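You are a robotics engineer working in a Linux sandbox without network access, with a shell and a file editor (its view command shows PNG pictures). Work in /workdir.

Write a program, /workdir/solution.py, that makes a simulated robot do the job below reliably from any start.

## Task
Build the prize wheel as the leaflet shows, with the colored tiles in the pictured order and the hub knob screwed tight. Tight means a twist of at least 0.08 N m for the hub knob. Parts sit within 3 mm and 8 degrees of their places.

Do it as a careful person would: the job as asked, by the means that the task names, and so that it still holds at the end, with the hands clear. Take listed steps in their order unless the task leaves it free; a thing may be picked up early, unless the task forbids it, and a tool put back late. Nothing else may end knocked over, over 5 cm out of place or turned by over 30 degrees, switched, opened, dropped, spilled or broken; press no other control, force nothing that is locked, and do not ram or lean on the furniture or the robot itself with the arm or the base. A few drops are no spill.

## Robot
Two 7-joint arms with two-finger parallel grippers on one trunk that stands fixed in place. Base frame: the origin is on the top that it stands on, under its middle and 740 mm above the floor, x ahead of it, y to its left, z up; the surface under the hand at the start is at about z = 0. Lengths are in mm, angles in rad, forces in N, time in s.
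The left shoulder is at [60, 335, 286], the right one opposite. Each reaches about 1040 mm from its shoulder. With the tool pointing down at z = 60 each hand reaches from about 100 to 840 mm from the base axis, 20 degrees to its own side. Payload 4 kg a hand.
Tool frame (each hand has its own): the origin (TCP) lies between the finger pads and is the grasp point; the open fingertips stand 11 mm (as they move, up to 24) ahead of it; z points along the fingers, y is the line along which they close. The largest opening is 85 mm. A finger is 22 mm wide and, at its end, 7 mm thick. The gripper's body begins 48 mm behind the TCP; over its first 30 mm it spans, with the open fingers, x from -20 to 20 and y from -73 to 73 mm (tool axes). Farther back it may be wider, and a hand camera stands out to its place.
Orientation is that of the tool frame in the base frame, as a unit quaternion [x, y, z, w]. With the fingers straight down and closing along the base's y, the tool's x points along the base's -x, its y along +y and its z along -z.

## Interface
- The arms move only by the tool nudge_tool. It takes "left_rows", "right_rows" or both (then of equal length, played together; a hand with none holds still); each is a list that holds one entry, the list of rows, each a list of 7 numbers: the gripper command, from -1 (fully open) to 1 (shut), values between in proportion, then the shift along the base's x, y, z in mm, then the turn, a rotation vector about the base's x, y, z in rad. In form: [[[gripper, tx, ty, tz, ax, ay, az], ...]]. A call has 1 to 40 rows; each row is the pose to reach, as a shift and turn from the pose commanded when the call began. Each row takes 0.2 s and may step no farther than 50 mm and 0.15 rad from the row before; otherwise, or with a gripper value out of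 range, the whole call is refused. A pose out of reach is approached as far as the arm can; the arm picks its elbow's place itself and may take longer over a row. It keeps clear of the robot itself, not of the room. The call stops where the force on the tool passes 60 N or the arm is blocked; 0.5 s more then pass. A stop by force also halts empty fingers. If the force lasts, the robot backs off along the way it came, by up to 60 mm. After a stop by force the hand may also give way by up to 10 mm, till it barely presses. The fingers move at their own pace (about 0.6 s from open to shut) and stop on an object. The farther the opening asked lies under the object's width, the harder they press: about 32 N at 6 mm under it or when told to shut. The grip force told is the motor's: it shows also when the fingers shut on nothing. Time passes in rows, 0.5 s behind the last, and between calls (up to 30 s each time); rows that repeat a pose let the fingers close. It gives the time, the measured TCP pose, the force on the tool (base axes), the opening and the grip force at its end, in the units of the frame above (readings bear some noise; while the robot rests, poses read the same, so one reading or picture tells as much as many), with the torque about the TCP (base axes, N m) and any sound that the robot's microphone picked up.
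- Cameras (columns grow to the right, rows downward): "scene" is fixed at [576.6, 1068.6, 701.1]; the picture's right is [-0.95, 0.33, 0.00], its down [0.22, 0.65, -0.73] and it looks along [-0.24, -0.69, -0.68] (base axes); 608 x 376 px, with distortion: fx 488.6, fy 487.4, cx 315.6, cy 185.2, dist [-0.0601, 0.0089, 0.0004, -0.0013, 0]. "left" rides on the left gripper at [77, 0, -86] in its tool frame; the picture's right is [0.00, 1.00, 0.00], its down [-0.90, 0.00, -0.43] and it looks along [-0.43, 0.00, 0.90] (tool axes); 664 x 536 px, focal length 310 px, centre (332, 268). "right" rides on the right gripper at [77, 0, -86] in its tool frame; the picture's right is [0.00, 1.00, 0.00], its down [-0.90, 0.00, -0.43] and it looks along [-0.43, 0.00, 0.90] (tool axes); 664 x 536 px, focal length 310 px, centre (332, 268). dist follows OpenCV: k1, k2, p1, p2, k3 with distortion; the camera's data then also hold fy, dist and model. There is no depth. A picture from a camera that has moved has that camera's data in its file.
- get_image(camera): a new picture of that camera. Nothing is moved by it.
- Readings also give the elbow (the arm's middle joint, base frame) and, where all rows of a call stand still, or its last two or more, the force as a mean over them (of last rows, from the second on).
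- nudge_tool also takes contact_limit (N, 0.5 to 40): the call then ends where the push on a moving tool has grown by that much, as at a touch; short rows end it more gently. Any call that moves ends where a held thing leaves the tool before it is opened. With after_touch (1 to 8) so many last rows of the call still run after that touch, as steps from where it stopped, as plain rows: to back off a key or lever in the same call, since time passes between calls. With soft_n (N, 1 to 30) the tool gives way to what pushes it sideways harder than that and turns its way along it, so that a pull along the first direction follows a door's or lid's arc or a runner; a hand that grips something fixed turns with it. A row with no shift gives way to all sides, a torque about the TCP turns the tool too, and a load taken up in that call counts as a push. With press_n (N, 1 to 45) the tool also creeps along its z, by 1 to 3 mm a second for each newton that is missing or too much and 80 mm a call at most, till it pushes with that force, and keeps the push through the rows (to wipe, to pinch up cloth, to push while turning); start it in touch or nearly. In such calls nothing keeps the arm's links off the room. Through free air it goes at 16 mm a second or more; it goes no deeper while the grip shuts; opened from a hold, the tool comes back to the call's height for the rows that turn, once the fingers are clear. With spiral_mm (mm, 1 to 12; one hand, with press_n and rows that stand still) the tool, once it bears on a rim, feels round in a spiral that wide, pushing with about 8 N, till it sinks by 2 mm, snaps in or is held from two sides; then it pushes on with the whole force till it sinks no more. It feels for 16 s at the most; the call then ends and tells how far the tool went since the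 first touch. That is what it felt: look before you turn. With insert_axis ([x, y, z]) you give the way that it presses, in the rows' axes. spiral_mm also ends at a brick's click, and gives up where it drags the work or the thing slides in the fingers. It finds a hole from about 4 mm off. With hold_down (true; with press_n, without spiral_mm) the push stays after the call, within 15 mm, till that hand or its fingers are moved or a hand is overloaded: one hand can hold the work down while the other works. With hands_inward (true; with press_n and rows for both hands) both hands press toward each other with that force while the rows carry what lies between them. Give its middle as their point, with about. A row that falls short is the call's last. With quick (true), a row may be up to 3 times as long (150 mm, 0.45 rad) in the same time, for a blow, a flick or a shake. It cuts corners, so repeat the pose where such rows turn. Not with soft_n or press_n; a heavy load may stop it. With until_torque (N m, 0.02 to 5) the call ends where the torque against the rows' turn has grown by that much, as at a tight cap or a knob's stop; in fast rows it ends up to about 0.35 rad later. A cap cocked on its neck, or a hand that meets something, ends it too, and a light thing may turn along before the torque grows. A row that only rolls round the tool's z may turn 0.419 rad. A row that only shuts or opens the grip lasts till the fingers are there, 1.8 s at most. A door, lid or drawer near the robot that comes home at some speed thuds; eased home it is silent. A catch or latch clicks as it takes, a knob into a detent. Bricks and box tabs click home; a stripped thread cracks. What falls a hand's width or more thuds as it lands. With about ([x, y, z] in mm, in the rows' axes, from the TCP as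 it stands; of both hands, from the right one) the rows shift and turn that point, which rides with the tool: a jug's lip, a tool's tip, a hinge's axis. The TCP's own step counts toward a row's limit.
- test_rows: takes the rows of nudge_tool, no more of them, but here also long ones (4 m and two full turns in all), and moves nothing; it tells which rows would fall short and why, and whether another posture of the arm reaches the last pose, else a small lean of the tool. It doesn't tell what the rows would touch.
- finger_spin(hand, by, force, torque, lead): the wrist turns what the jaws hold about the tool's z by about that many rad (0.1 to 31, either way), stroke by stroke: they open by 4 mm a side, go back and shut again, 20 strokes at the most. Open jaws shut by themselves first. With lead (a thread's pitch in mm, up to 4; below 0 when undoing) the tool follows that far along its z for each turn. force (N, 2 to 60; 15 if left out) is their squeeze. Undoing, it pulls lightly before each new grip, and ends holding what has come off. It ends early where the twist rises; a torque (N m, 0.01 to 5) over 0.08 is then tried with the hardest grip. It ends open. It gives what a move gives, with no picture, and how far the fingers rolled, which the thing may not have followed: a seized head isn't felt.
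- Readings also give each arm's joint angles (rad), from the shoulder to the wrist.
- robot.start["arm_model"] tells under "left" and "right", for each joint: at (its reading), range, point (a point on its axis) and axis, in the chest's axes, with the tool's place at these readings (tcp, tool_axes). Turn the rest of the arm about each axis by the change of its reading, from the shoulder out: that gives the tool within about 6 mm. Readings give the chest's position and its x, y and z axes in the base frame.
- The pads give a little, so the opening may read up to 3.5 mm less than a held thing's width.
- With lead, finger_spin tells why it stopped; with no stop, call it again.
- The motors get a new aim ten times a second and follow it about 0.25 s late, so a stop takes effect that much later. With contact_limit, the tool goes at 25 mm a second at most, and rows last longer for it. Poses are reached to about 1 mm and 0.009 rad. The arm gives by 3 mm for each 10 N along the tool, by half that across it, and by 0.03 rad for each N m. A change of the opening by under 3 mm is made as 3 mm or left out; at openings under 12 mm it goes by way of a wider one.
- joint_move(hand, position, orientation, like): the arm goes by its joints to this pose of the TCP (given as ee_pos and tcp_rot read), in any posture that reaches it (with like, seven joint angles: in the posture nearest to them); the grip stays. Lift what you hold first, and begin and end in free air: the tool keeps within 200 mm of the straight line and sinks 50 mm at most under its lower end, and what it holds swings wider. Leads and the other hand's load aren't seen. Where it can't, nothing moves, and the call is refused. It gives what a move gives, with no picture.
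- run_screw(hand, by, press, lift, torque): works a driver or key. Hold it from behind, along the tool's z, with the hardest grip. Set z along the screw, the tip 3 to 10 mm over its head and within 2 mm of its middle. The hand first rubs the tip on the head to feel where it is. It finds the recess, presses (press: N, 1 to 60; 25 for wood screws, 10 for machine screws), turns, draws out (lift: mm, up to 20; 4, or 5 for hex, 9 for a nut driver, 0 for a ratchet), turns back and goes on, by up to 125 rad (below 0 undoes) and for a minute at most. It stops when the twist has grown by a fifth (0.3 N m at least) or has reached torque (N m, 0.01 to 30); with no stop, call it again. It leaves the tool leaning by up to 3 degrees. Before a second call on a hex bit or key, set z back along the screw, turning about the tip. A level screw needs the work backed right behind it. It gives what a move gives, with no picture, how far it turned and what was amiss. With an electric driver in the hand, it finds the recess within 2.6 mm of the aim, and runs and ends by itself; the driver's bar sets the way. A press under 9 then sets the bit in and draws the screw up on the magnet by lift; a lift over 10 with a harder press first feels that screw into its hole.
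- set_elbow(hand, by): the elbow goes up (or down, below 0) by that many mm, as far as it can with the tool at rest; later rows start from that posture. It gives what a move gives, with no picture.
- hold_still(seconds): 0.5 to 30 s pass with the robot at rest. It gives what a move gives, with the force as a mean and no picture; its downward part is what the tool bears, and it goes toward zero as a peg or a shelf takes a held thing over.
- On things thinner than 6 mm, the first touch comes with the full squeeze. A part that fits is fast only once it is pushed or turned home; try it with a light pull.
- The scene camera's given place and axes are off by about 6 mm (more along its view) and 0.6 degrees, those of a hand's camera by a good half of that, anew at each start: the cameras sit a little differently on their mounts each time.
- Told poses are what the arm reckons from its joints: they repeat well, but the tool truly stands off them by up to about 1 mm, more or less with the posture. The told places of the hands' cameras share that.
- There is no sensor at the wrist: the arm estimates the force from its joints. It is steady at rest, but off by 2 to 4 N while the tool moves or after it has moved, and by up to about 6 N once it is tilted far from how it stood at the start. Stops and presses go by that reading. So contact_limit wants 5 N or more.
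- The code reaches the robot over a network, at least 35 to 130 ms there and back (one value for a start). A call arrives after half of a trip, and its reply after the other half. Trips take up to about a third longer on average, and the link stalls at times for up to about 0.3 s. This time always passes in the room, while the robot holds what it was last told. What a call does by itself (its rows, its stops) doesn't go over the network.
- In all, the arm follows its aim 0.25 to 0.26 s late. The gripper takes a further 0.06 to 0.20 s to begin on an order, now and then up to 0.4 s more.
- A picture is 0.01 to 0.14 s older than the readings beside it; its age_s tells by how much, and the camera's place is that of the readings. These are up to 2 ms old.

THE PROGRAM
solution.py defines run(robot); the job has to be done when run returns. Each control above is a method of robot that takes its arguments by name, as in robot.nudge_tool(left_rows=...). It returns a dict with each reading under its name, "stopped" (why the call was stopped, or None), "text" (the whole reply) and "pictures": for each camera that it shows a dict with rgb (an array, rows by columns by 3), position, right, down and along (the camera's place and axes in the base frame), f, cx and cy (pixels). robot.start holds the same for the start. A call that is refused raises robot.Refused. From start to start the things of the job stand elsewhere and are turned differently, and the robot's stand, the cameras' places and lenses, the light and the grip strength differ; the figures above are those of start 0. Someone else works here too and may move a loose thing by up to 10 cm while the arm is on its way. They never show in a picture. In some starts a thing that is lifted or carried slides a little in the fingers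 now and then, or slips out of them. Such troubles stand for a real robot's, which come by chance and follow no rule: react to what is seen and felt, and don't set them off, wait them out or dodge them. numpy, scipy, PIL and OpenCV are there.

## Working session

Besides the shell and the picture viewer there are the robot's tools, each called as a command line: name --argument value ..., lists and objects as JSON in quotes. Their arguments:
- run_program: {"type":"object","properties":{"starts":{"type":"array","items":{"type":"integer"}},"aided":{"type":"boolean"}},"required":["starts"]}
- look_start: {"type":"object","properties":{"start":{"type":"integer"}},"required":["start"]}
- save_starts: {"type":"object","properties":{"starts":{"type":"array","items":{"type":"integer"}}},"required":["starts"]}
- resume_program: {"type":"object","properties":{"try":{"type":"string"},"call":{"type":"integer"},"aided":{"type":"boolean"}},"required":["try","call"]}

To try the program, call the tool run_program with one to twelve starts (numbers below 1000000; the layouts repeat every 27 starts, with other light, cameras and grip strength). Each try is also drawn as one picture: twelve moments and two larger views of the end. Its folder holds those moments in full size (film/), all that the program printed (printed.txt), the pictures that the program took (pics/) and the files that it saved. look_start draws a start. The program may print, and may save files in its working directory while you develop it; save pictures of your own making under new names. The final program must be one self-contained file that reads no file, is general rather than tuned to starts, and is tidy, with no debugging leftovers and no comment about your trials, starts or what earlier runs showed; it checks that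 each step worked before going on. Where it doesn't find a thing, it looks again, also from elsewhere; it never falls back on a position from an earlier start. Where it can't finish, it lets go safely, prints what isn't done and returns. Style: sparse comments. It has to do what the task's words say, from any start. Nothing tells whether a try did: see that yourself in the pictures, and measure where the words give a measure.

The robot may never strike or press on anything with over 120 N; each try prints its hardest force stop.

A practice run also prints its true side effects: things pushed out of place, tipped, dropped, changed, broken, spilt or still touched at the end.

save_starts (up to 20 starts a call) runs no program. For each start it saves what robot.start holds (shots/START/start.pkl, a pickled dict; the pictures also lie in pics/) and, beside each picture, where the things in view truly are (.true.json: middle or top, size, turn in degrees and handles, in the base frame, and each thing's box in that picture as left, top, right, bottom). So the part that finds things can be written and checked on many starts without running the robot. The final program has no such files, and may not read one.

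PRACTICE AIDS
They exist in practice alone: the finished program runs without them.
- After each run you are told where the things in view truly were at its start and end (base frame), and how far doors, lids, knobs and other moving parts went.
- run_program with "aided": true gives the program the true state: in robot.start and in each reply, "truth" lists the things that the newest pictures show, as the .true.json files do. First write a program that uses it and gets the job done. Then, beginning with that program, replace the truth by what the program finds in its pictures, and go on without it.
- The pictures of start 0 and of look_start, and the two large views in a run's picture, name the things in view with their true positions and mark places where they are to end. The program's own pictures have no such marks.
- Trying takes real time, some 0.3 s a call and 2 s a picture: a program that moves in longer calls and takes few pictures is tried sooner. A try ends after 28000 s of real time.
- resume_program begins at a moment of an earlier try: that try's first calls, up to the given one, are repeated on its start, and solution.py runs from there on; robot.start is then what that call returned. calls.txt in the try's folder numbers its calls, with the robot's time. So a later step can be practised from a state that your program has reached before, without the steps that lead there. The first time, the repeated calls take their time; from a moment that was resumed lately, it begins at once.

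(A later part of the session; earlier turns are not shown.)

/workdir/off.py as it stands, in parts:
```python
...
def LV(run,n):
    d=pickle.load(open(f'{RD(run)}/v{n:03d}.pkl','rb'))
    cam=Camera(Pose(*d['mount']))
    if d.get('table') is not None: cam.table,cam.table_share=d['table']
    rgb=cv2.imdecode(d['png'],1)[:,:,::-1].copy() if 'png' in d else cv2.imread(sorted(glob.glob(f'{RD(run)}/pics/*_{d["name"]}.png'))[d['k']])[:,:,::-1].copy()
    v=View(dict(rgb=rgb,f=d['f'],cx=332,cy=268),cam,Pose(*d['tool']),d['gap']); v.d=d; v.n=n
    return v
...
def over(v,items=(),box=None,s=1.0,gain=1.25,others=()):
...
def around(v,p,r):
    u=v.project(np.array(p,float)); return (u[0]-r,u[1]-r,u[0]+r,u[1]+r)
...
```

```bash
cd /workdir && cat dev/d_view.py dev/f_find.py
```

```text
# ---------------------------------------------------------------- pictures

def sample(image, uv):
    uv = uv.astype(np.float32)
    return cv2.remap(image, uv[..., 0], uv[..., 1], cv2.INTER_LINEAR, borderMode=cv2.BORDER_CONSTANT)


def told_camera(picture):
    axes = np.array([picture["right"], picture["down"], picture["along"]], float).T
    return Pose(picture["position"], Rot.from_matrix(axes).as_matrix())


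# Log(R/G), log(B/G) and log(G), each less that of the table.
COLOURS = {
    "table": (0, 0, 0), "wood": (0.28, -0.19, 0), "brown": (0.42, -0.08, -0.9), "black": (0.11, 0.17, -0.9),
    "white": (0.12, 0.15, 0.3), "pink": (0.66, 0.39, -0.3), "red": (1.0, 0.15, -0.9), "orange": (0.68, -0.5, -0.2),
    "yellow": (0.28, -0.75, 0), "green": (-0.34, -0.37, -0.2), "teal": (-0.7, 0.13, -0.1),
    "dark teal": (-0.34, -0.03, -0.8), "blue": (-0.24, 0.64, -0.6), "purple": (0.46, 0.73, -0.9),
    "pale orange": (0.6, -0.22, -0.1)}
TOLD_MOUNT = Pose((77, 0, -85.7), np.array([(0, 1, 0), (-0.90272, 0, -0.43023), (-0.43023, 0, 0.90272)]).T)


class Camera:
    def __init__(self, mount):
        self.mount = mount
        self.table, self.table_share = np.zeros(3), 0.0

    def classify(self, rgb):
        """The index in COLOURS of each pixel; the green table serves as the colour reference."""
        log = np.log(cv2.GaussianBlur(rgb.astype(np.float32), (0, 0), 0.8) + 4)
        tones = np.dstack([log[..., 0] - log[..., 1], log[..., 2] - log[..., 1], log[..., 1]])
        some = tones[::4, ::4].reshape(-1, 3)
        greens = some[(some[:, 0] + some[:, 1] < -0.08) & (some[:, 0] < 0.03) & (some[:, 2] > 4.1)]
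        if len(greens):
            greens = greens[np.abs(greens - np.median(greens, 0))[:, :2].max(1) < 0.08]
        if len(greens) / len(some) > min(self.table_share, 0.15):
            self.table, self.table_share = np.median(greens, 0), len(greens) / len(some)
        weights = np.float32([1, 1, 0.15])
        known = np.float32(list(COLOURS.values())) * weights
        return (((tones - np.float32(self.table)) * weights) @ known.T - (known ** 2).sum(1) / 2).argmax(2)


class View:
    """A picture, with the pose of the tool that carried the camera; the scene camera has no fingers."""

    def __init__(self, picture, camera, tool, gap=None):
        self.rgb, self.camera, self.tool, self.gap = picture["rgb"], camera, tool, gap
        self.f, self.centre = picture["f"], np.array([picture["cx"], picture["cy"]]) - 0.5
        self.size = np.array(self.rgb.shape[1::-1])
        if "dist" in picture:
            before, after = (np.array([[self.f, 0, self.centre[0]], [0, fy, self.centre[1]], [0, 0, 1]])
                             for fy in (picture["fy"], self.f))
            self.rgb = cv2.undistort(self.rgb, before, np.array(picture["dist"], float), None, after)
        self.lab = cv2.GaussianBlur(cv2.cvtColor(self.rgb.astype(np.float32) / 255, cv2.COLOR_RGB2Lab), (0, 0), 0.7)
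        self.hand = Shape() if gap is None else hand_shape(round(max(gap, 0) * 2) / 2, 0.8, False)

    @property
    def cam(self):
        return self.tool * self.camera.mount

    @cached_property
    def labels(self):
        return self.camera.classify(self.rgb)

    @cached_property
    def blueness(self):
        red, green, blue = cv2.split(cv2.GaussianBlur(self.rgb.astype(np.float32), (0, 0), 0.7) + 12)
        return 30 * np.log(2 * blue / (red + green))

    @cached_property
    def unhidden(self):
        return 1 - self.silhouette(self.hand, self.tool, np.zeros(2), 1, self.size)

    def ignore(self, shape, pose):
        mask = self.silhouette(shape, pose, np.zeros(2), 1, self.size)
        self.unhidden = self.unhidden & (1 - cv2.dilate(mask, np.ones((7, 7))))

    def coloured(self, colours):
        return np.isin(self.labels, [i for i, name in enumerate(COLOURS) if name in colours]).astype(np.uint8) & self.unhidden

    def shows(self, shape, pose, colours):
        """The number of pixels in the shape's outline that have one of the colours, and of all in it."""
        mask = self.silhouette(shape, pose, np.zeros(2), 1, self.size) & self.unhidden
        return np.array([np.count_nonzero(mask & self.coloured(colours)), np.count_nonzero(mask)])

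    def silhouette(self, shape, pose, corner, scale, size):
        mask = np.zeros(tuple(size[::-1]), np.uint8)
        for hull in shape.patch:
            uv = np.clip((self.project(pose(hull)) - corner) * scale, -2e4, 2e4)
            cv2.fillConvexPoly(mask, cv2.convexHull(np.round(uv * 16).astype(np.int32)), 1, cv2.LINE_8, 4)
        return mask

    def project(self, X):
        cam = self.cam
        q = (X - cam.p) @ cam.R
        return q[..., :2] / np.maximum(q[..., 2:], 1) * self.f + self.centre

    def rays(self, uv):
        xy = (np.asarray(uv, float) - self.centre) / self.f
        return unit(np.concatenate([xy, np.ones_like(xy[..., :1])], -1) @ self.cam.R.T)

    def on_level(self, uv, z):
        d, eye = self.rays(uv), self.cam.p
        return eye + d * (z - eye[2]) / np.minimum(d[..., 2:], -0.05)

    def sees(self, X, others=()):
        uv = self.project(X)
        seen = ((uv > 4) & (uv < self.size - 5)).all(1)
        for shape, pose in ((self.hand, self.tool), *others):
            back = pose.inv()
            seen[seen] = ~shape.hides(back(X[seen]), back(self.cam.p))
        return seen

    def depths(self, shape, pose, uv):
        """How many pixels inside the shape's outline the points lie."""
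        corner = np.floor(uv.min((0, 1))) - 6
        mask = self.silhouette(shape, pose, corner, 2, (2 * (uv.max((0, 1)) - corner + 6)).astype(int))
        return sample(cv2.distanceTransform(mask, cv2.DIST_L2, 3), 2 * (uv - corner)) / 2

    def match(self, shape, pose, span, others=()):
        """Edge points of a part, the gradients of their picture offsets, these offsets and their weights."""
        cam = self.cam
        P, T, W, shades = shape.edges(pose.inv()(cam.p))
        seen = self.sees(pose(P), others)
        X, T, W, shades = pose(P[seen]), T[seen] @ pose.R.T, W[seen], shades[seen]
        if not len(X):
            return X, X, W, W, W
        uv = self.project(X)
        along = unit(self.project(X + 0.05 * T) - uv + 1e-12)
        normal = np.c_[-along[:, 1], along[:, 0]]
        left, depth, right = self.depths(shape, pose, np.array([uv - 2 * normal, uv, uv + 2 * normal]))
        if shape.brass and pose.p[2] < 10:  # lying, it mirrors the table, but yellower
            image, shades, W = self.blueness, np.sign(left - right), W * (depth < 1.1)
        else:  # edges just inside the outline would be taken for it
            image, W = self.lab, W * ((shades != 0) | (depth < 1.1) | (depth > 3.8) & (not shape.smooth))
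        offset, contrast = nearest_edges(image, uv, normal, shades, span)
        q = (X - cam.p) @ cam.R
        gradient = np.c_[normal, -(normal * q[:, :2]).sum(1) / q[:, 2]] * self.f / q[:, 2:] @ cam.R.T
        return tuple(a[W > 0] for a in (X, gradient, offset, W * np.clip((contrast - 0.8) / 3, 0, 1), W))


def colour_share(views, shape, pose, colours):
    hits, pixels = sum(view.shows(shape, pose, colours) for view in views)
    return hits / max(pixels, 60)


def nearest_edges(image, uv, normal, shades, span):
    """Offset along each normal to the best edge in the image, and that edge's contrast."""
    t = np.arange(-span - 1, span + 1.01, 0.5)
    along = np.c_[-normal[:, 1], normal[:, 0]]
    profile = sum(sample(image, (uv + s * along)[:, None] + t[None, :, None] * normal[:, None]) for s in (-1, 0, 1)) / 3
    rise = np.atleast_3d(profile[:, 3:] - profile[:, :-3]) / 1.5
    slope = np.where(shades[:, None], np.maximum(rise[..., 0] * shades[:, None], 0), np.linalg.norm(rise, axis=2))
    t = t[1:-2] + 0.25
    mid = slope[:, 1:-1]
    peak = (mid >= slope[:, :-2]) & (mid > slope[:, 2:])
    score = np.where(peak, np.minimum(mid, 12) * np.exp(-0.5 * (t[1:-1] / (0.7 * span)) ** 2), 0)
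    k, i = score.argmax(1) + 1, np.arange(len(uv))
    a, b, c = slope[i, k - 1], slope[i, k], slope[i, k + 1]
    offset = t[k] + 0.25 * (a - c) / np.minimum(a - 2 * b + c, -1e-6)
    found = score.max(1) > 0
    return np.where(found, offset, span), np.where(found, b, 0)


def robust_step(J, offset, weight, prior, pull, span):
    step = np.zeros(J.shape[1])
    for _ in range(5):
        w = weight / (1 + ((offset - J @ step) / (0.3 * span)) ** 2)
        step = np.linalg.solve(J.T @ (J * w[:, None]) + prior, J.T @ (w * offset) + prior @ pull)
    return step


def agreement(residual, weight, full):
    return float((np.minimum(2 * weight, full) * (np.abs(residual) < 0.8)).sum() / full.sum())


WIDE, COARSE, FINE = (18, 13, 10, 7, 5, 3, 2, 1.5), (10, 7, 5, 3, 2, 1.5), (4, 3, 2, 1.5)
SIXTH, TURNS = np.radians(range(-30, 30, 2)), np.radians(sorted(range(-180, 180, 30), key=abs))


def best(poses):
    return max(poses, key=lambda pose: pose.support)


def fit(views, shape, pose, sigma, spans=FINE, others=(), axes=None, pivot=(0, 0, 0)):
    """Refines a pose on the edges in the views. sigma: how far the pivot may shift (mm) and turn (rad) along the axes.

    The result carries its support, the share of visible edges that were found, and their count.
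    """
    axes = np.eye(3) if axes is None else axes
    anchor = pose
    prior = np.diag(1 / np.maximum(sigma, 1e-5) ** 2)
    support = count = 0
    for span in spans:
        X, G, offset, weight, full = (np.concatenate(a) for a in zip(*(v.match(shape, pose, span, others) for v in views)))
        count = len(X)
        if count < 12:
            support = 0
            break
        J = np.c_[G @ axes, np.cross(X - pose(pivot), G) @ axes]
        pull = np.r_[(anchor(pivot) - pose(pivot)) @ axes, rotv(anchor.R @ pose.R.T) @ axes]
        step = robust_step(J, offset, weight, prior, pull, span)
        pose = pose.turned(rotm(axes @ step[3:]), pose(pivot)).shifted(axes @ step[:3])
        support = agreement(offset - J @ step, weight, full)
    pose = Pose(pose.p, pose.R)
    pose.support, pose.count = support, count
    return pose


def fit_mount(views, mount, pose):
    """Fits the hand camera's mount to the finger pads and to the wheel, which lies level in the views."""
    prior = np.diag(1 / np.array([5, 5, 5, 0.008, 0.008, 0.008, 20, 20, 2, 0.3]) ** 2)
    camera = views[0].camera
    camera.mount = mount
    pose = fit(views[-1:], WHEEL, pose, [5, 5, 0.1, 0, 0, 0.2], COARSE)
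    for span in (*WIDE, 1.5):
        rows = []
        for v in views:
            hand = v.hand
            for shape, at, moves in ((pads_shape(v.gap), v.tool, 0), (WHEEL, pose, 1)):
                v.hand = hand if moves else Shape()
                X, G, offset, weight, full = v.match(shape, at, span)
                J = np.c_[-G @ v.tool.R, -np.cross(X - v.cam.p, G) @ v.tool.R, moves * G, moves * np.cross(X - at.p, G)[:, 2]]
                rows.append((J, offset, weight, full))
        J, offset, weight, full = (np.concatenate(a) for a in zip(*rows))
        pull = np.r_[TOLD_MOUNT.p - camera.mount.p, rotv(TOLD_MOUNT.R @ camera.mount.R.T), 0, 0, 0, 0]
        step = robust_step(J, offset, weight, prior, pull, span)
        camera.mount = camera.mount.turned(rotm(step[3:6])).shifted(step[:3])
        pose = pose.turned(rotm(EZ * step[9])).shifted(step[6:9])
    mount, camera.mount = camera.mount, TOLD_MOUNT
    mount.support = agreement(offset - J @ step, weight, full)
    return mount


# ---------------------------------------------------------------- finding things

class Blob:
    """A patch of a part's colours in a view, on a coarse grid."""
    SIZE = np.array([96, 96])

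    def __init__(self, view, outline):
        (u, v), radius = cv2.minEnclosingCircle(outline)
        self.view, self.uv, self.radius = view, np.array([u, v]), radius
        self.scale = 48 / (2 * radius + 6)
        self.corner = self.uv - 48 / self.scale
        mask = cv2.drawContours(np.zeros_like(view.unhidden), [outline], 0, 1, -1)
        warp = np.c_[np.eye(2), -self.corner] * self.scale
        self.mask, self.unhidden, table = (cv2.warpAffine(m, warp, (96, 96))
                                           for m in (mask, view.unhidden, view.coloured(["table"])))
        around = cv2.dilate(self.mask, np.ones((13, 13))) & self.unhidden & (1 - self.mask)
        self.on_table = (around & table).sum() > 0.4 * around.sum()

    def sized_like(self, shape, point):
        cam = self.view.cam
        return 0.4 * shape.girth < self.radius * ((point - cam.p) @ cam.axis) / self.view.f < 1.7 * shape.extent

    def compare(self, shape, pose):
        """How well the shape's silhouette covers the patch, and the ray on which its origin would do so best."""
        whole = self.view.silhouette(shape, pose, self.corner, self.scale, self.SIZE)
        seen = whole & self.unhidden
        a, b = cv2.moments(self.mask, True), cv2.moments(seen, True)
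        uv = self.view.project(pose.p)
        if not a["m00"] or not b["m00"]:
            return 0.0, self.view.rays(uv)
        shift = np.array([a[m] / a["m00"] - b[m] / b["m00"] for m in ("m10", "m01")]) / self.scale
        overlap = np.count_nonzero(seen & self.mask) / np.count_nonzero(seen | self.mask)
        return overlap * min(1, 1.6 * b["m00"] / whole.sum()), self.view.rays(uv + shift)


def blobs(view, colours):
    mask = cv2.morphologyEx(view.coloured(colours), cv2.MORPH_CLOSE, np.ones((3, 3)))
    outlines, links = cv2.findContours(cv2.morphologyEx(mask, cv2.MORPH_OPEN, np.ones((3, 3))),
                                       cv2.RETR_CCOMP, cv2.CHAIN_APPROX_SIMPLE)
    return [o for i, o in enumerate(outlines) if links[0, i, 3] < 0 and cv2.contourArea(o) > 14]


def meet(views, rays, z):
    """The point nearest to the rays; a single ray is cut at the height z."""
    across = [np.eye(3) - np.outer(d, d) for d in rays]
    level = 1e-4 * np.outer(EZ, EZ)
    return np.linalg.solve(sum(across) + level, sum(m @ v.cam.p for m, v in zip(across, views)) + level @ EZ * z)


def cover(group, shape, pose, rounds):
    for _ in range(rounds):
        rays = [blob.compare(shape, pose)[1] for blob in group]
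        pose = Pose(meet([blob.view for blob in group], rays, pose.p[2]), pose.R)
    pose.overlap = float(np.mean([blob.compare(shape, pose)[0] for blob in group]))
    return pose


def blob_groups(views, part):
    """Patches of a fitting size, one from each view, with the point at which their rays meet."""
    for colours in part.colours:
        found = [[(v, o, v.rays(cv2.minEnclosingCircle(o)[0])) for o in blobs(v, colours)] for v in views]
        for group in product(*found):
            _, outlines, rays = zip(*group)
            point = meet(views, rays, part.level + part.shape.middle[2])
            miss = max(norm(np.cross(point - v.cam.p, d)) for v, d in zip(views, rays))
            ahead = all((point - v.cam.p) @ d > 40 for v, d in zip(views, rays))
            if ahead and miss < 2 + 0.25 * part.shape.extent and -12 < point[2] < 115 and norm(point) < 1150:
                group = [Blob(v, o) for v, o in zip(views, outlines)]
                if all(blob.sized_like(part.shape, point) for blob in group):
                    yield group, point


def settled(views, part, pose, others):
    """Fits the nearest pose in which the part would rest on a level surface."""
    tilt = min(part.tilts, key=lambda t: abs(t - pose.tilt))
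    pose = pose.turned(swing(pose.axis, polar(np.sin(tilt), heading(pose.axis), np.cos(tilt))))
    pose = fit(views, part.shape, pose, [4, 4, 4 * (len(views) > 1), 0, 0, 0.2], COARSE[2:], others)
    if pose(part.shape.cloud)[:, 2].min() < 3:
        pose = fit(views, part.shape, part.shape.grounded(pose), [4, 4, 0.2, 0, 0, 0.2], COARSE[2:], others)
    return pose


def sightings(views, part, others=()):
    """Poses at which the part may be, the likeliest first. One view alone takes it to lie at its usual height."""
    shape, found = part.shape, []
    sigma = [5, 5, 0.5, 0, 0, 0.2] if len(views) == 1 else [4, 4, 4, 0.2, 0.2, 0.2]
    for group, point in blob_groups(views, part):
        rests = part.rests[:-1] + list(part.stands) * (len(views) > 1) + part.rests[-1:]
        tried = [cover(group, shape, Pose(point - R @ shape.middle, R), 2) for R in rests]
        fits = []
        for pose in tried[:1] + tried[-1:] + sorted(tried[1:-1], key=lambda p: -p.overlap)[:6]:
            pose = cover(group, shape, pose, 2)
            if pose.overlap > 0.35:
                fits.append(cover(group, shape, fit(views, shape, pose, sigma, COARSE[1:], others), 0))
        if fits:
            pose = max(fits, key=merit)
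            for ray in (blob.view.rays(blob.uv) for blob in group * (len(group) > 1)):
                moved = (fit(views, shape, pose.shifted(ray * d), sigma, COARSE[2:], others) for d in (-5, 5))
                pose = max([pose, *(cover(group, shape, p, 0) for p in moved)], key=merit)
            calm = cover(group, shape, settled(views, part, pose, others), 0)
            pose = calm if merit(calm) > merit(pose) - 0.16 else pose
            pose.on_table = group[0].on_table
            found.append(pose)
    return sorted((pose for pose in found if pose.overlap > 0.4), key=merit, reverse=True)


def tipped_wheel(views, level, others):
    """Fits a wheel that lies partly on something else."""
    measure = partial(fit, views, WHEEL, sigma=[9, 9, 9, 0.2, 0.2, 0.2], others=others)
    starts = [WHEEL.grounded(level.turned(rotm(polar(tilt, a)))) for tilt in (0.12, 0.3, 0.5) for a in TURNS]
    pose = best(measure(start, spans=WIDE) for start in [level.raised(15), *starts])
    return best(measure(pose * flat(0, 0, 0, a), spans=COARSE) for a in SIXTH[::2])


def lettering(view, pose):
    """The contrast of the print on a tile's top."""
    X = pose(np.mgrid[-8:19, -16:17, 6.5:7].reshape(3, -1).T)
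    shades = sample(view.lab[..., 0], view.project(X).reshape(27, 33, 2))
    return float(np.percentile(np.abs(shades - cv2.blur(shades, (7, 7))), 90)) * bool(view.sees(X).all())


def lettered_side(views, pose):
    """Of the two poses that fit a tile's outline, the one that fits its print."""
    if sum((view.cam.p - pose.p) @ pose.axis for view in views) < 0:
        pose = pose * OVER
    if 0 < max(lettering(view, pose) for view in views) < 1.5:
        return (TILE.grounded(pose.levelled()) if pose.tilt < 0.1 and pose.p[2] < 8 else pose) * OVER
    return pose


def specks(view, colour):
    """Where a colour shows, apart from its broad patches."""
    mask = view.coloured([colour])
    closed = cv2.morphologyEx(view.coloured([colour, f"pale {colour}"]), cv2.MORPH_CLOSE, np.ones((7, 7)))
    return mask > cv2.dilate(cv2.erode(closed, np.ones((19, 19))), np.ones((35, 35)))


def streaks(views, part, others=()):
    """Poses at which a thin part may lie: its colour shows along a short line, and not beside that."""
    masks = [cv2.blur(np.float32(sum(specks(view, colour) for colour in part.colours[0])), (3, 3)) for view in views]
    seeds = 2 * np.argwhere(masks[0][::2, ::2] > 0.3)[:6000, ::-1]
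    probe = np.array([(x, y, 0) for y in (0, -8, 8) for x in range(-16, 17, 4)])
    lines, found = [], []
    for level, R in product((4, 12, 40, 47) if len(seeds) else (), spun(16, PI)):
        middles = views[0].on_level(seeds, level)
        shares = [sample(mask, view.project(middles[:, None] + probe @ R.T)).reshape(-1, 3, 9).mean(2)
                  for view, mask in zip(views, masks)]
        scores = np.min([share[:, 0] - share[:, 1:].mean(1) for share in shares], 0)
        lines += [(score, Pose(p, R)) for score, p in zip(scores[scores > 0.2], middles[scores > 0.2])]
    lines.sort(key=lambda line: -line[0])
    sigma = [4, 4, 3, 0.1, 0.1, 0.1] if len(views) > 1 else [4, 4, 0.1, 0, 0, 0.1]
    for line in distinct([line for _, line in lines[:3000]], 14)[:8]:
        tilts = [part.tilts[-1]] if len(views) == 1 or line.p[2] < 6 else [PI / 2, 1.2, 1.9]
        starts = [line * Pose((x, 0, 0), R) for x in (-6, 0, 6) for tilt in tilts for R in spun(2, tip=EY * tilt)]
        fits = [fit(views, part.shape, start, sigma, COARSE[2:], others) for start in starts]
        fits = [p for p in fits if p.count > 75 * len(views) and clearance(part.shape, p.raised(2.5), others) > -1]
        if fits:
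            pose = best(fits)
            found.append(settled(views, part, pose, others) if pose.p[2] < 6 else pose)
            found[-1].on_table = False
    return sorted((pose for pose in found if pose.support > 0.5), key=lambda pose: -pose.support)


def distinct(poses, apart):
    """The poses, less those that lie near an earlier one."""
    kept = []
    for pose in poses:
        if all(norm(pose.p - other.p) > apart for other in kept):
            kept.append(pose)
    return kept


def merit(pose):
    return pose.overlap + pose.support
```

```bash
cd /workdir && cat dev/e_arm.py dev/dbg.py dev/drop.py dev/z1.py dev/z2.py; cat off.py fake.py lg.sh st.sh
```

```text
# ---------------------------------------------------------------- arms

CRUISE, OVERHEAD = 100.0, 320.0  # heights that clear the kit, and the leaflet too


class Trouble(Exception):
    """A step did not work out."""


class Buried(Trouble):
    """A part can't be seen or got at."""


def hand_down(p, yaw, lean=0.0):
    """The tool pointing down, its camera looking toward yaw; a positive lean raises the camera."""
    return Pose(p, rotm(EZ * yaw) @ np.diag([-1.0, 1, -1]) @ rotm(EY * lean))


class Kinematics:
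    def __init__(self, start, hand):
        model = start["arm_model"][hand]
        chest = Pose(start["chest position"], Rot.from_matrix(np.array(start["chest axes"]).T).as_matrix())
        self.zero, self.limits = np.array(model["at"]), np.array(model["range"])
        self.points, self.axes = chest(model["point"]), unit(np.array(model["axis"]) @ chest.R.T)
        self.tool = chest * Pose(model["tcp"], Rot.from_matrix(np.array(model["tool_axes"]).T).as_matrix())
        self.shoulder = np.r_[self.points[0, :2], self.points[1, 2]]
        self.upper = norm(self.points[3] - self.points[1])
        self.fore = norm(self.points[5] - self.points[3])
        self.hand = norm(self.tool.p - self.points[5])

    def forward(self, q):
        R, t, points, axes = np.eye(3), np.zeros(3), [], []
        for p, a, angle in zip(self.points, self.axes, q - self.zero):
            points.append(R @ p + t)
            axes.append(R @ a)
            S = rotm(a * angle)
            t, R = t + R @ (p - S @ p), R @ S
        return Pose(t, R) * self.tool, np.array(points), np.array(axes)

    def solve(self, pose, margin=0.08):
        """Joint angles for a pose with the elbow up, or None where that is out of reach."""
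        wrist = pose.p - self.hand * pose.axis - self.shoulder
        c = (wrist @ wrist - self.upper ** 2 - self.fore ** 2) / (2 * self.upper * self.fore)
        if not np.cos(self.limits[3, 1]) < c < 0.93:
            return None
        bend = np.arccos(c)
        lift = np.arccos(wrist[2] / norm(wrist)) - np.arctan2(self.fore * np.sin(bend), self.upper + self.fore * c)
        q = np.array([heading(wrist) * self.axes[0, 2], lift, 0, bend, 0, max(PI - lift - bend, 0.3), 0])
        at, _, axes = self.forward(q)
        q[6] = np.arctan2(np.cross(at.R[:, 0], pose.R[:, 0]) @ axes[6], at.R[:, 0] @ pose.R[:, 0])
        free = [0, 1, 3, 4, 5, 6]
        for _ in range(25):
            at, points, axes = self.forward(q)
            error = np.r_[(pose.p - at.p) / 300, rotv(pose.R @ at.R.T)]
            if np.abs(error).max() < 1e-3:
                q = wrap(q)
                room = np.minimum(q - self.limits[:, 0], self.limits[:, 1] - q) * [1, 1, 1, 3, 1, 1, 1]
                return q if room.min() > margin and q[5] > 0.15 else None
            J = np.c_[np.cross(axes, at.p - points) / 300, axes].T[:, free]
            step = np.linalg.solve(J.T @ J + 1e-4 * np.eye(6), J.T @ error)
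            q[free] += step / max(1, np.abs(step).max() / 0.4)
        return None


class Arm:
    def __init__(self, robot, hand):
        self.robot, self.name, self.reading = robot, hand, robot.start
        self.kin, self.camera = Kinematics(robot.start, hand), Camera(TOLD_MOUNT)
        self.aim, self.doubt = self.pose, 1.0
        self.opening = 85.0
        self.load, self.held, self.width = None, None, 0.0

    def read(self, what):
        return self.reading[f"{self.name}_{what}"]

    @property
    def pose(self):
        return Pose(self.read("ee_pos"), Rot.from_quat(self.read("tcp_rot")).as_matrix())

    @property
    def gap(self):
        return self.read("finger_gap")

    @property
    def joints(self):
        return np.array(self.read("joint angles"))

    def observe(self, pose, variance):
        """Blends a measured pose into the commanded one, from which the rows count."""
        if norm(pose.p - self.aim.p) > 2.5 or angle(pose, self.aim) > 0.025:
            self.doubt = 100.0
        gain = self.doubt / (self.doubt + variance)
        self.aim, self.doubt = between(self.aim, pose, gain), (1 - gain) * self.doubt + 0.004

    def view(self, picture):
        return View(picture, self.camera, told_camera(picture) * TOLD_MOUNT.inv(), self.gap)

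    def look(self):
        view = self.view(self.robot.get_image(camera=self.name)["pictures"][self.name])
        self.observe(view.tool, 0.1)
        return view

    def call(self, control, **arguments):
        try:
            self.reading = getattr(self.robot, control)(**arguments)
        except self.robot.Refused as refusal:
            raise Trouble(f"the robot refused a move ({refusal})") from refusal
        self.aim, self.doubt = self.pose, 0.6
        return self.reading["text"]

    def rows(self, poses):
        grip, rows, last = np.clip(1 - self.opening / 42.5, -1, 1), [], np.zeros(3)
        for pose in poses:
            turn = rotv(pose.R @ self.aim.R.T)
            last = turn - 2 * PI * unit(turn) if norm(turn - last) > PI else turn
            rows.append(np.r_[grip, pose.p - self.aim.p, last].tolist())
        return {f"{self.name}_rows": [rows]}

    def play(self, poses, **options):
        """One call through the poses; tells whether it was stopped."""
        doubt = self.doubt
        self.call("nudge_tool", **self.rows(poses), **options)
        if not self.reading["stopped"] and "press_n" not in options:
            self.aim, self.doubt = poses[-1], doubt
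            self.observe(self.pose, 2.0)
        if self.load and not self.holds():
            raise Trouble(f"the {self.load.name} slipped out")
        return bool(self.reading["stopped"])

    def follow(self, path, stride=40.0, **options):
        """Goes along a list of poses at an even pace, easing in and out; tells whether it was stopped."""
        path = [self.aim, *path]
        cost = [max(norm(b.p - a.p) / stride, angle(a, b) / 0.125, 1e-6) for a, b in zip(path, path[1:])]
        total = np.r_[0, np.cumsum(cost)]
        pace = np.ones(int(np.ceil(total[-1] + 1)))
        pace[[0, -1]] = 0.5
        poses = []
        for s in np.cumsum(pace) / pace.sum() * total[-1]:
            i = min(np.searchsorted(total, s) - 1, len(path) - 2)
            poses.append(between(path[i], path[i + 1], (s - total[i]) / (total[i + 1] - total[i])))
        while poses:
            if norm(poses[0].p - self.aim.p) > 49 or angle(poses[0], self.aim) > 0.148:
                return True
            count = next((i for i, p in enumerate(poses[:40]) if angle(p, self.aim) > 2.9), 40)
            if self.play(poses[:count], **options):
                return True
            poses = poses[count:]
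        return False

    def move(self, pose, stride=40.0, **options):
        return self.follow([pose], stride, **options)

    def press(self, force, rows=5, **options):
        self.play([self.aim] * rows, press_n=force, insert_axis=[0, 0, -1], **options)

    def grip(self, opening):
        self.opening = opening
        self.play([self.aim] * 2)

    def holds(self):
        return self.width - 4.5 < self.gap < self.width + 3

    def above(self, pose, height=CRUISE):
        """The pose, raised until the hand and its load are clear of that height."""
        lowest = pose(hand_shape(30).cloud)[:, 2].min()
        if self.load:
            lowest = min(lowest, (pose * self.held)(self.load.shape.cloud)[:, 2].min())
        return pose.raised(max(height - lowest, 0))

    def route(self, goal, height):
        """Up to the height, across without passing the wrist's stop, and down to the goal."""
        start, end = self.above(self.aim, height), self.above(goal, height)
        q0, q1 = self.joints, self.kin.solve(goal, 0)
        if q1 is None:
            raise Trouble("a pose is out of reach")
        steps = np.linspace(0, 1, 21)
        chain = [self.kin.forward(q0 + s * (q1 - q0))[0] for s in steps]
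        turns = [rotv(p.R @ c.R.T) for p, c in ((start, chain[0]), (end, chain[-1]))]
        path = []
        for s, c in zip(steps, chain):
            R = rotm((1 - s) * turns[0] + s * turns[1]) @ c.R
            pose = Pose(c.p + (1 - s) * (start.p - chain[0].p) + s * (end.p - chain[-1].p),
                        swing(R[:, 2], unit((1 - s) * start.axis + s * end.axis)) @ R)
            pose.p[2] = (1 - s) * start.p[2] + s * end.p[2]
            path.append(self.above(pose, height))
        return [*path, goal]

    def reaches(self, goal, height=CRUISE):
        """Asks the robot, which knows its own body."""
        try:
            return "every row is in reach" in self.robot.test_rows(**self.rows(self.route(goal, height)))["text"]
        except (Trouble, self.robot.Refused):
            return False

    def unwind(self):
        """Turns the shoulder and wrist back over, high above the table, where a leaning pose has inverted them."""
        away = heading(self.aim.p - self.kin.shoulder)
        station = hand_down(self.kin.shoulder * [1, 1, 0] + polar(400, away, OVERHEAD + 75), away + PI)
        self.move(self.above(self.aim, OVERHEAD + 50))
        self.call("joint_move", hand=self.name, position=station.p.tolist(),
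                  orientation=Rot.from_matrix(station.R).as_quat().tolist(), like=self.kin.solve(station).tolist())

    def travel(self, goal, height=CRUISE):
        stopped = self.follow(self.route(goal, height), 26 if self.load else 40)
        if goal.tilt > 2.7 and self.joints[5] > 0 and abs(self.joints[2]) > 1.1:
            self.call("set_elbow", hand=self.name, by=300)
        if goal.tilt > 2.7 and (self.joints[5] < 0 or abs(self.joints[2]) > 1.4):
            self.unwind()
            stopped = self.follow(self.route(goal, height), 26)
        if stopped or norm(self.pose.p - goal.p) > 6 or angle(self.pose, goal) > 0.06:
            raise Trouble("the arm did not get there")

# ---- development aids
import pickle as _pk
np.set_printoptions(precision=2, suppress=True, linewidth=170)
_N, _K, _T = [0], {}, {'time': 0, 'truth': {}}
def P(p):
    if p is None: return 'None'
    return f'{p.p} yaw {np.degrees(p.yaw):.1f} tilt {np.degrees(p.tilt):.1f}' + (f' sup {p.support:.2f}/{getattr(p, "count", 0)}' if hasattr(p, 'support') else '') + (f' iou {p.overlap:.2f}' if hasattr(p, 'overlap') else '')
def note(*a):
    with open('log.txt', 'a') as f:
        print(f'[{_T["time"]:.0f} v{_N[0]}]', *(x.name if isinstance(x, (Part, Arm)) else P(x) if isinstance(x, Pose) else f'{x:.2f}' if isinstance(x, float) else x for x in a), file=f)
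_look = Arm.look
def _look2(self):
    v = _look(self)
    _N[0] += 1
    _K[self.name] = _K.get(self.name, 0) + 1
    c = self.camera
    _pk.dump(dict(png=cv2.imencode('.png', v.rgb[:, :, ::-1])[1], k=_K[self.name], f=v.f, tool=(v.tool.p, v.tool.R), gap=v.gap, mount=(c.mount.p, c.mount.R), name=self.name, table=(c.table, c.table_share),
                  held=self.load and (self.load.name, self.held.p, self.held.R), truth=self.reading.get('truth'),
                  things=[(t.name, t.pose.p, t.pose.R) for t in _T['job'].things if t.pose]), open(f'v{_N[0]:03d}.pkl', 'wb'))
    return v
Arm.look = _look2
_call = Arm.call
def _call2(self, control, **o):
    r = _call(self, control, **o)
    _T['time'] = self.reading['time']
    extra = [l for l in r.split('\n') if not l.startswith(('time', 'left_', 'right_', 'chest', 'left joints', 'right joints', 'stops so far'))]
    o = {k: v for k, v in o.items() if not k.endswith('rows') and k != 'insert_axis'}
    if extra and not (o.get('contact_limit') and len(extra) == 1 and 'as much as was asked' in extra[0]):
        note('   ', self, control, o, 'F', self.read('ft_force'), 'gap', self.gap, extra)
    q = self.joints

    return r
Arm.call = _call2
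_init = Job.__init__
def _init2(self, robot):
    _T['job'] = self
    _init(self, robot)
Job.__init__ = _init2
_rec = Bench.recognise
def _rec2(self, part, views):
    r = _rec(self, part, views)
    note('recognise', part, r, part.pose)
    return r
Job.recognise = _rec2
_tinit = Trouble.__init__
def _tinit2(self, *a):
    _tinit(self, *a); note('TROUBLE', *a)
Trouble.__init__ = _tinit2
class _Count:
    def __init__(self, robot): self.r, self.n, self.start = robot, 0, robot.start; self.Refused = robot.Refused
    def __getattr__(self, k):
        f = getattr(self.r, k)
        def g(**a):
            self.n += 1
            return f(**a)
        return g
_SKIP = object()
def _enc(job, x):
    if isinstance(x, Pose): return ('@P', x.p, x.R)
    if isinstance(x, Part): return ('@T', job.things.index(x))
    if isinstance(x, Arm): return ('@A', x.name)
    if isinstance(x, (list, set, tuple)):
        r = [_enc(job, y) for y in x]
        return _SKIP if any(y is _SKIP for y in r) else ('@L', type(x).__name__, r)
    if x is None or isinstance(x, (int, float, str, bool, np.ndarray, np.generic)): return x
    return _SKIP
def _dec(job, arms, x):
    if isinstance(x, tuple):
        if x[0] == '@P': return Pose(x[1], x[2])
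        if x[0] == '@T': return job.things[x[1]]
        if x[0] == '@A': return arms[x[1]]
        return {'list': list, 'set': set, 'tuple': tuple}[x[1]](_dec(job, arms, y) for y in x[2])
    return x
_STATIC = {'things', 'steps', 'grips', 'rests', 'colours', 'tiles', 'pegs', 'overviews', 'entry', 'push', 'drop', 'level', 'seat', 'base', 'name', 'slender', 'flips', 'tilts', 'stands', 'pushes'}
def _objs(job):
    arms = sorted(job.arms, key=lambda a: a.name)
    return [job, *job.things, *arms, *(a.camera for a in arms), job.scene_camera]
def checkpoint(job, part):
    state = [{k: e for k, v in vars(o).items() if k not in _STATIC and (e := _enc(job, v)) is not _SKIP} for o in _objs(job)]
    _pk.dump((job.robot.n, state), open(f'ck{job.robot.n}.pkl', 'wb'))
    note('CHECKPOINT', job.robot.n, part)
def _find_ck(robot):
    import glob
    cands = [l.split() for l in open('/workdir/resume.txt') if l.strip()]
    def dist(f):
        st = _pk.load(open(f, 'rb'))[1]
        arms = [s for s in st if 'aim' in s]
        return sum(norm(s['aim'][1] - np.array(robot.start[h + '_ee_pos'])) for s, h in zip(arms, ('left', 'right')))
    return min((c[0] for c in cands), key=dist)
def run(robot):
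    r = _Count(robot)
    job = Job(r)
    if robot.start['time'] > 1:
        r.n, state = _pk.load(open(_find_ck(robot), 'rb'))
        arms = {a.name: a for a in job.arms}
        for o, s in zip(_objs(job), state):
            for k, v in s.items():
                if k not in _STATIC: setattr(o, k, _dec(job, arms, v))
    if 'tweak' in globals(): tweak(job)
    job.run()
_reaches = Arm.reaches
def _reaches2(self, goal, height=CRUISE):
    r = _reaches(self, goal, height)
    if not r:
        try: t = self.robot.r.test_rows(**self.rows(self.route(goal, height)))['text']; self.robot.n += 1
        except Exception as e: t = repr(e)
        note('    unreachable', goal, self.joints, self.kin.solve(goal), t[:400])
    return r
Arm.reaches = _reaches2
_travel = Arm.travel
_rng = np.random.default_rng(_SEED)
def _travel2(self, goal, height=CRUISE):
    part = self.load
    if part and not getattr(part, 'was_dropped', False) and _which(part):
        part.was_dropped = True
        path = self.route(goal, height)[:-1]
        k = int(_rng.integers(3, 17))
        self.load = None
        start = [self.aim, *path[:k + 4]]
        n = max(3, int(sum(max(norm(b.p - a.p) / 26, angle(a, b) / 0.125) for a, b in zip(start, start[1:])) + 2))
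        cost = np.r_[0, np.cumsum([max(norm(b.p - a.p) / 26, angle(a, b) / 0.125, 1e-6) for a, b in zip(start, start[1:])])]
        poses = []
        for s in np.linspace(0, cost[-1], n + 1)[1:]:
            i = min(np.searchsorted(cost, s) - 1, len(start) - 2)
            poses.append(between(start[i], start[i + 1], (s - cost[i]) / (cost[i + 1] - cost[i])))
        rows = self.rows(poses)
        for r in rows[f'{self.name}_rows'][0][-3:]: r[0] = float(np.clip(1 - (self.width + 14) / 42.5, -1, 1))
        self.call('nudge_tool', **rows)
        note('DROPPED', part, self.pose)
        self.load = part
        self.grip(0)
    return _travel(self, goal, height)
Arm.travel = _travel2
_fit_in = Job.fit_in
def _fit_in2(self, part):
    if getattr(part, 'given_up', False): return
    try: _fit_in(self, part)
    except Trouble:
        note('GAVE UP', part); part.given_up = True
        if self.arm.load: self.put_aside()
Job.fit_in = _fit_in2
Job.review = lambda self: True
Job.screw = lambda self: (setattr(self.knob, 'done', True), (_ for _ in ()).throw(Trouble('skip screwing')))
_fit_in3 = Job.fit_in
def _fit_in4(self, part):
    if not part.done and not _which(part): raise Trouble('end of test')
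    return _fit_in3(self, part)
Job.fit_in = _fit_in4
_SEED = 8
def _which(part): return part.name in ("bearing", "wheel") or "tile" in part.name
def tweak(job):
    job.robot.n = 246
    job.arm.aim, job.arm.opening = job.arm.pose, 85
    t = job.tiles[1]; t.pose, t.sure = Pose((230, 280, 6.5)), False
_fit_in = Job.fit_in
def _fit_in2(self, part):
    if not part.done and part is not self.tiles[1]: raise Trouble('end of test')
    _fit_in(self, part)
Job.fit_in = _fit_in2
import sys,glob,pickle,types
sys.path.insert(0,'/workdir')
import os
for _f in ['a_head','b_shape','c_parts','d_view','e_arm','f_find','g_job']:
    if os.path.exists(f'/workdir/dev/{_f}.py'): exec(compile(open(f'/workdir/dev/{_f}.py').read(),_f,'exec'))
from grid import *
np.set_printoptions(precision=2, suppress=True, linewidth=170)
def P(p):
    if p is None: return 'None'
    return f'{p.p} yaw {np.degrees(p.yaw):.1f} tilt {np.degrees(p.tilt):.1f}' + (f' sup {p.support:.2f}/{p.count}' if hasattr(p, 'support') else '') + (f' iou {p.overlap:.2f}' if hasattr(p,'overlap') else '')
def RD(run): return sorted(glob.glob(f'/workdir/runs/{run}*'))[0]
def LV(run,n):
    d=pickle.load(open(f'{RD(run)}/v{n:03d}.pkl','rb'))
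    cam=Camera(Pose(*d['mount']))
    if d.get('table') is not None: cam.table,cam.table_share=d['table']
    rgb=cv2.imdecode(d['png'],1)[:,:,::-1].copy() if 'png' in d else cv2.imread(sorted(glob.glob(f'{RD(run)}/pics/*_{d["name"]}.png'))[d['k']])[:,:,::-1].copy()
    v=View(dict(rgb=rgb,f=d['f'],cx=332,cy=268),cam,Pose(*d['tool']),d['gap']); v.d=d; v.n=n
    return v
def SV(s):
    st=pickle.load(open(f'/workdir/shots/{s}/start.pkl','rb')); out=[]
    for c in ('scene','left','right'):
        p=st['pictures'][c]
        v=View(p,Camera(Pose()),told_camera(p)) if c=='scene' else View(p,Camera(TOLD_MOUNT),told_camera(p)*TOLD_MOUNT.inv(),st[c+'_finger_gap'])
        v.n=f'{s}{c}'; out.append(v)
    return out
PAL=np.array([(150,190,150),(110,160,205),(30,50,100),(20,20,20),(255,255,255),(200,130,255),(0,0,220),(0,120,255),(0,240,240),(0,150,0),(180,180,0),(90,90,0),(230,60,0),(160,0,130),(100,170,255)],np.uint8)
def lab(v,s=0.5):
    im=PAL[v.labels]; im[v.unhidden==0]//=3
    im=cv2.resize(im,None,fx=s,fy=s,interpolation=cv2.INTER_NEAREST); cv2.putText(im,str(getattr(v,'n','')),(3,14),0,0.5,(255,0,255),1); return im
def over(v,items=(),box=None,s=1.0,gain=1.25,others=()):
    box=box or (0,0,664,536); box=[int(max(b,0)) for b in box]
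    im=v.rgb[box[1]:box[3],box[0]:box[2],::-1]
    im=cv2.resize(im,None,fx=s,fy=s,interpolation=cv2.INTER_CUBIC if s>=1 else cv2.INTER_AREA); im=(255*(im/255.)**(1/gain)).astype(np.uint8)
    for sh,po in items:
        X=po(sh.edges(po.inv()(v.cam.p))[0]); X=X[v.sees(X,others)]
        for q in (v.project(X)-box[:2]+.5)*s-.5: cv2.circle(im,(int(q[0]*16),int(q[1]*16)),10,(255,0,255),-1,cv2.LINE_AA,4)
    cv2.putText(im,str(getattr(v,'n','')),(3,14),0,0.5,(255,255,0),1)
    return im
def around(v,p,r):
    u=v.project(np.array(p,float)); return (u[0]-r,u[1]-r,u[0]+r,u[1]+r)
def note(*a): pass
from off import *
def note(*a): pass
class FakeRobot:
    class Refused(Exception): pass
    def __init__(s,n): s.start=pickle.load(open(f'/workdir/shots/{n}/start.pkl','rb'))
    def test_rows(s,**k): return {'text':'every row is in reach'}
_src=open('/workdir/dev/dbg.py').read()
exec(_src[_src.index('_SKIP = object()'):_src.index('def checkpoint')])
def load(ck,n):
    job=Job(FakeRobot(n)); _,state=pickle.load(open(ck,'rb'))
    arms={a.name:a for a in job.arms}
    for o,s in zip(_objs(job),state):
        for k,v in s.items():
            if k not in _STATIC: setattr(o,k,_dec(job,arms,v))
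    return job
#!/bin/bash
# lg.sh run [from-pattern] : compact log
f=$(ls -d /workdir/runs/$1* | head -1)/log.txt
sed -n "/${2:-.}/,\$p" $f | grep -v "confirm\| held \|inspect.*tile\|finger_spin" | cut -c1-150
#!/bin/bash
# st.sh run : troubles and key events
f=$(ls -d /workdir/runs/$1* | head -1)/log.txt
grep -v "confirm\| held \|inspect.*tile\|inspect peg\|unreachable\|pose is out of reach\|press \|CHECKP" $f | sed 's/{.*}//' | cut -c1-${2:-130}
```

```bash
cd /workdir && ls -d runs/048*; ./lg.sh 048_start154 "CHECKPOINT 590" | head -50; for s in 134 136 144 145 158 160 153; do echo == $s; grep -h "TROUBLE" runs/048_start$s/log.txt | grep -v "out of reach" | cut -c1-100; done; cat grid.py
```

```text
runs/048_start134
runs/048_start136
runs/048_start144
runs/048_start145
runs/048_start153
runs/048_start154
runs/048_start158
runs/048_start160
[933 v186] CHECKPOINT 590 pointer
[933 v186] plan pointer 0.12 [ 0.    0.   19.98] yaw 180.0 tilt 180.0 24
[941 v189] taken pointer [ 456.76 -107.41   22.08] yaw 135.6 tilt 0.2 sup 0.64/169 [-0.18  0.01 -0.17]
[944 v189] TROUBLE the pointer slipped out
[948 v191] recognise pointer False [ 432.6 -142.5    6. ] yaw 0.0 tilt 0.0
[954 v193] recognise pointer False [ 432.6 -142.5    6. ] yaw 0.0 tilt 0.0
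[958 v195] recognise pointer True [ 456.02 -124.02   18.22] yaw 121.3 tilt 0.0
[958 v195] plan pointer 2.09 [ 0.    0.   23.48] yaw -0.0 tilt 180.0 24
[964 v197] TROUBLE the pointer is not where it was
[969 v199] recognise pointer False [ 455.4  -124.21   18.37] yaw 123.0 tilt 0.0
[974 v201] recognise pointer False [ 455.4  -124.21   18.37] yaw 123.0 tilt 0.0
[990 v203] recognise pointer False [ 455.4  -124.21   18.37] yaw 123.0 tilt 0.0
[1003 v206] recognise pointer True [ 457.57 -124.65   28.47] yaw 123.4 tilt 21.6
[1003 v206] plan pointer 1.70 [ 0.    0.   21.98] yaw 180.0 tilt 180.0 24
[1007 v207] TROUBLE the pointer is not where it was
[1012 v209] recognise pointer False [ 457.57 -124.65   28.47] yaw 123.4 tilt 21.6
[1018 v211] recognise pointer False [ 457.57 -124.65   28.47] yaw 123.4 tilt 21.6
[1024 v213] recognise pointer False [ 457.57 -124.65   28.47] yaw 123.4 tilt 21.6
[1032 v216] recognise pointer False [ 457.57 -124.65   28.47] yaw 123.4 tilt 21.6
[1037 v218] recognise pointer False [ 457.57 -124.65   28.47] yaw 123.4 tilt 21.6
[1100 v237] recognise pointer False [ 457.57 -124.65   28.47] yaw 123.4 tilt 21.6
[1100 v237] TROUBLE the pointer is not to be seen
[1104 v239] plan wheel 8.70 [ 0.    0.   46.23] yaw 120.0 tilt 180.0 34
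[1116 v242] taken wheel [ 395.95 -337.01   24.81] yaw 140.5 tilt 0.0 sup 0.55/273 [-0.02  0.04 -0.37]
[1127 v244] recognise pointer False [ 457.57 -124.65   28.47] yaw 123.4 tilt 21.6
[1133 v246] recognise pointer False [ 457.57 -124.65   28.47] yaw 123.4 tilt 21.6
[1138 v248] recognise pointer False [ 457.57 -124.65   28.47] yaw 123.4 tilt 21.6
[1142 v250] recognise pointer False [ 457.57 -124.65   28.47] yaw 123.4 tilt 21.6
[1152 v253] recognise pointer False [ 457.57 -124.65   28.47] yaw 123.4 tilt 21.6
[1178 v258]     right set_elbow {'hand': 'right', 'by': 300} F [-1.6, -1.0, 0.4] gap 84.80 ['right hand out of reach, approached as far as the arm can
[1214 v270] TROUBLE the pointer is not to be seen
[1220 v272] plan wheel 8.75 [ 0.    0.   46.23] yaw 120.0 tilt 180.0 34
[1232 v275] taken wheel [ 422.14 -384.81   24.82] yaw 149.0 tilt 0.1 sup 0.56/277 [-0.01  0.05 -0.33]
[1242 v277] recognise pointer False [ 457.57 -124.65   28.47] yaw 123.4 tilt 21.6
[1248 v279] recognise pointer False [ 457.57 -124.65   28.47] yaw 123.4 tilt 21.6
[1254 v281] recognise pointer False [ 457.57 -124.65   28.47] yaw 123.4 tilt 21.6
[1264 v284] recognise pointer False [ 457.57 -124.65   28.47] yaw 123.4 tilt 21.6
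[1284 v291] recognise pointer False [ 457.57 -124.65   28.47] yaw 123.4 tilt 21.6
[1328 v303] TROUBLE the pointer is not to be seen
[1333 v305] plan wheel 8.80 [ 0.    0.   46.23] yaw 120.0 tilt 180.0 34
[1346 v308] taken wheel [ 399.18 -340.46   24.78] yaw 156.7 tilt 0.3 sup 0.55/277 [ 0.53  0.04 -0.47]
[1357 v310] recognise pointer False [ 457.57 -124.65   28.47] yaw 123.4 tilt 21.6
[1363 v312] recognise pointer False [ 457.57 -124.65   28.47] yaw 123.4 tilt 21.6
[1371 v315] recognise pointer False [ 457.57 -124.65   28.47] yaw 123.4 tilt 21.6
[1380 v318] recognise pointer False [ 457.57 -124.65   28.47] yaw 123.4 tilt 21.6
[1398 v323] recognise pointer False [ 457.57 -124.65   28.47] yaw 123.4 tilt 21.6
[1446 v336] TROUBLE the pointer is not to be seen
[1453 v338] plan wheel 8.80 [ 0.    0.   46.23] yaw 120.0 tilt 180.0 34
[1466 v341] taken wheel [ 425.19 -385.48   24.84] yaw 164.6 tilt 0.0 sup 0.54/273 [ 0.35  0.04 -0.19]
[1473 v341] TROUBLE the pointer is not to be seen
== 134
== 136
[167 v33] TROUBLE the wheel is not where it was
== 144
[168 v33] TROUBLE the wheel is not where it was
[226 v46] TROUBLE the pink tile slipped out
[396 v93] TROUBLE the orange tile slipped out
== 145
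[428 v90] TROUBLE the orange tile is not where it was
== 158
== 160
[444 v89] TROUBLE the green tile slipped out
== 153
[249 v40] TROUBLE the pink tile is not where it was
import cv2,numpy as np,sys
def grid(files,out,cols=3,crop=None,scale=1,gain=1.0):
    ims=[]
    for f in files:
        im=cv2.imread(f) if isinstance(f,str) else f
        if crop: im=im[crop[1]:crop[3],crop[0]:crop[2]]
        if gain!=1: im=(255*(im/255.)**(1/gain)).astype(np.uint8)
        if scale!=1: im=cv2.resize(im,None,fx=scale,fy=scale,interpolation=cv2.INTER_CUBIC if scale>1 else cv2.INTER_AREA)
        im=im.copy()
        if isinstance(f,str): cv2.putText(im,f.split('/')[-1][:-4],(3,16),0,0.55,(255,255,0),1)
        ims.append(im)
    h=max(i.shape[0] for i in ims); w=max(i.shape[1] for i in ims)
    ims=[np.pad(i,((0,h-i.shape[0]),(0,w-i.shape[1]),(0,0))) for i in ims]
    while len(ims)%cols: ims.append(np.zeros_like(ims[0]))
    cv2.imwrite(out,np.vstack([np.hstack(ims[i:i+cols]) for i in range(0,len(ims),cols)]))
def zoom(f,box,s,gain=1.3):
    im=(cv2.imread(f) if isinstance(f,str) else f)[box[1]:box[3],box[0]:box[2]]
    im=cv2.resize(im,None,fx=s,fy=s,interpolation=cv2.INTER_CUBIC)
    im=(255*(im/255.)**(1/gain)).astype(np.uint8)
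    for x in range((box[0]//20+1)*20,box[2],20):
        X=int((x-box[0]+.5)*s); cv2.line(im,(X,0),(X,8),(0,0,255)); cv2.putText(im,str(x),(X-12,20),0,0.4,(0,0,255))
    for y in range((box[1]//20+1)*20,box[3],20):
        Y=int((y-box[1]+.5)*s); cv2.line(im,(0,Y),(8,Y),(0,0,255)); cv2.putText(im,str(y),(9,Y+4),0,0.4,(0,0,255))
    return im
```

```bash
cd /workdir && cat > t1.py <<'E'
from off import *
vs=[LV('048_start154',n) for n in (193,194,195,196,197,198,199,200)]
ims=[]
for v in vs:
    ims.append(cv2.resize(over(v,[],around(v,(457,-124,25),90),2.0),(360,360)))
cv2.imwrite('v/a.png',np.vstack([np.hstack(ims[:4]),np.hstack(ims[4:])]))
E
python3 t1.py
```

```text
(no output)
```

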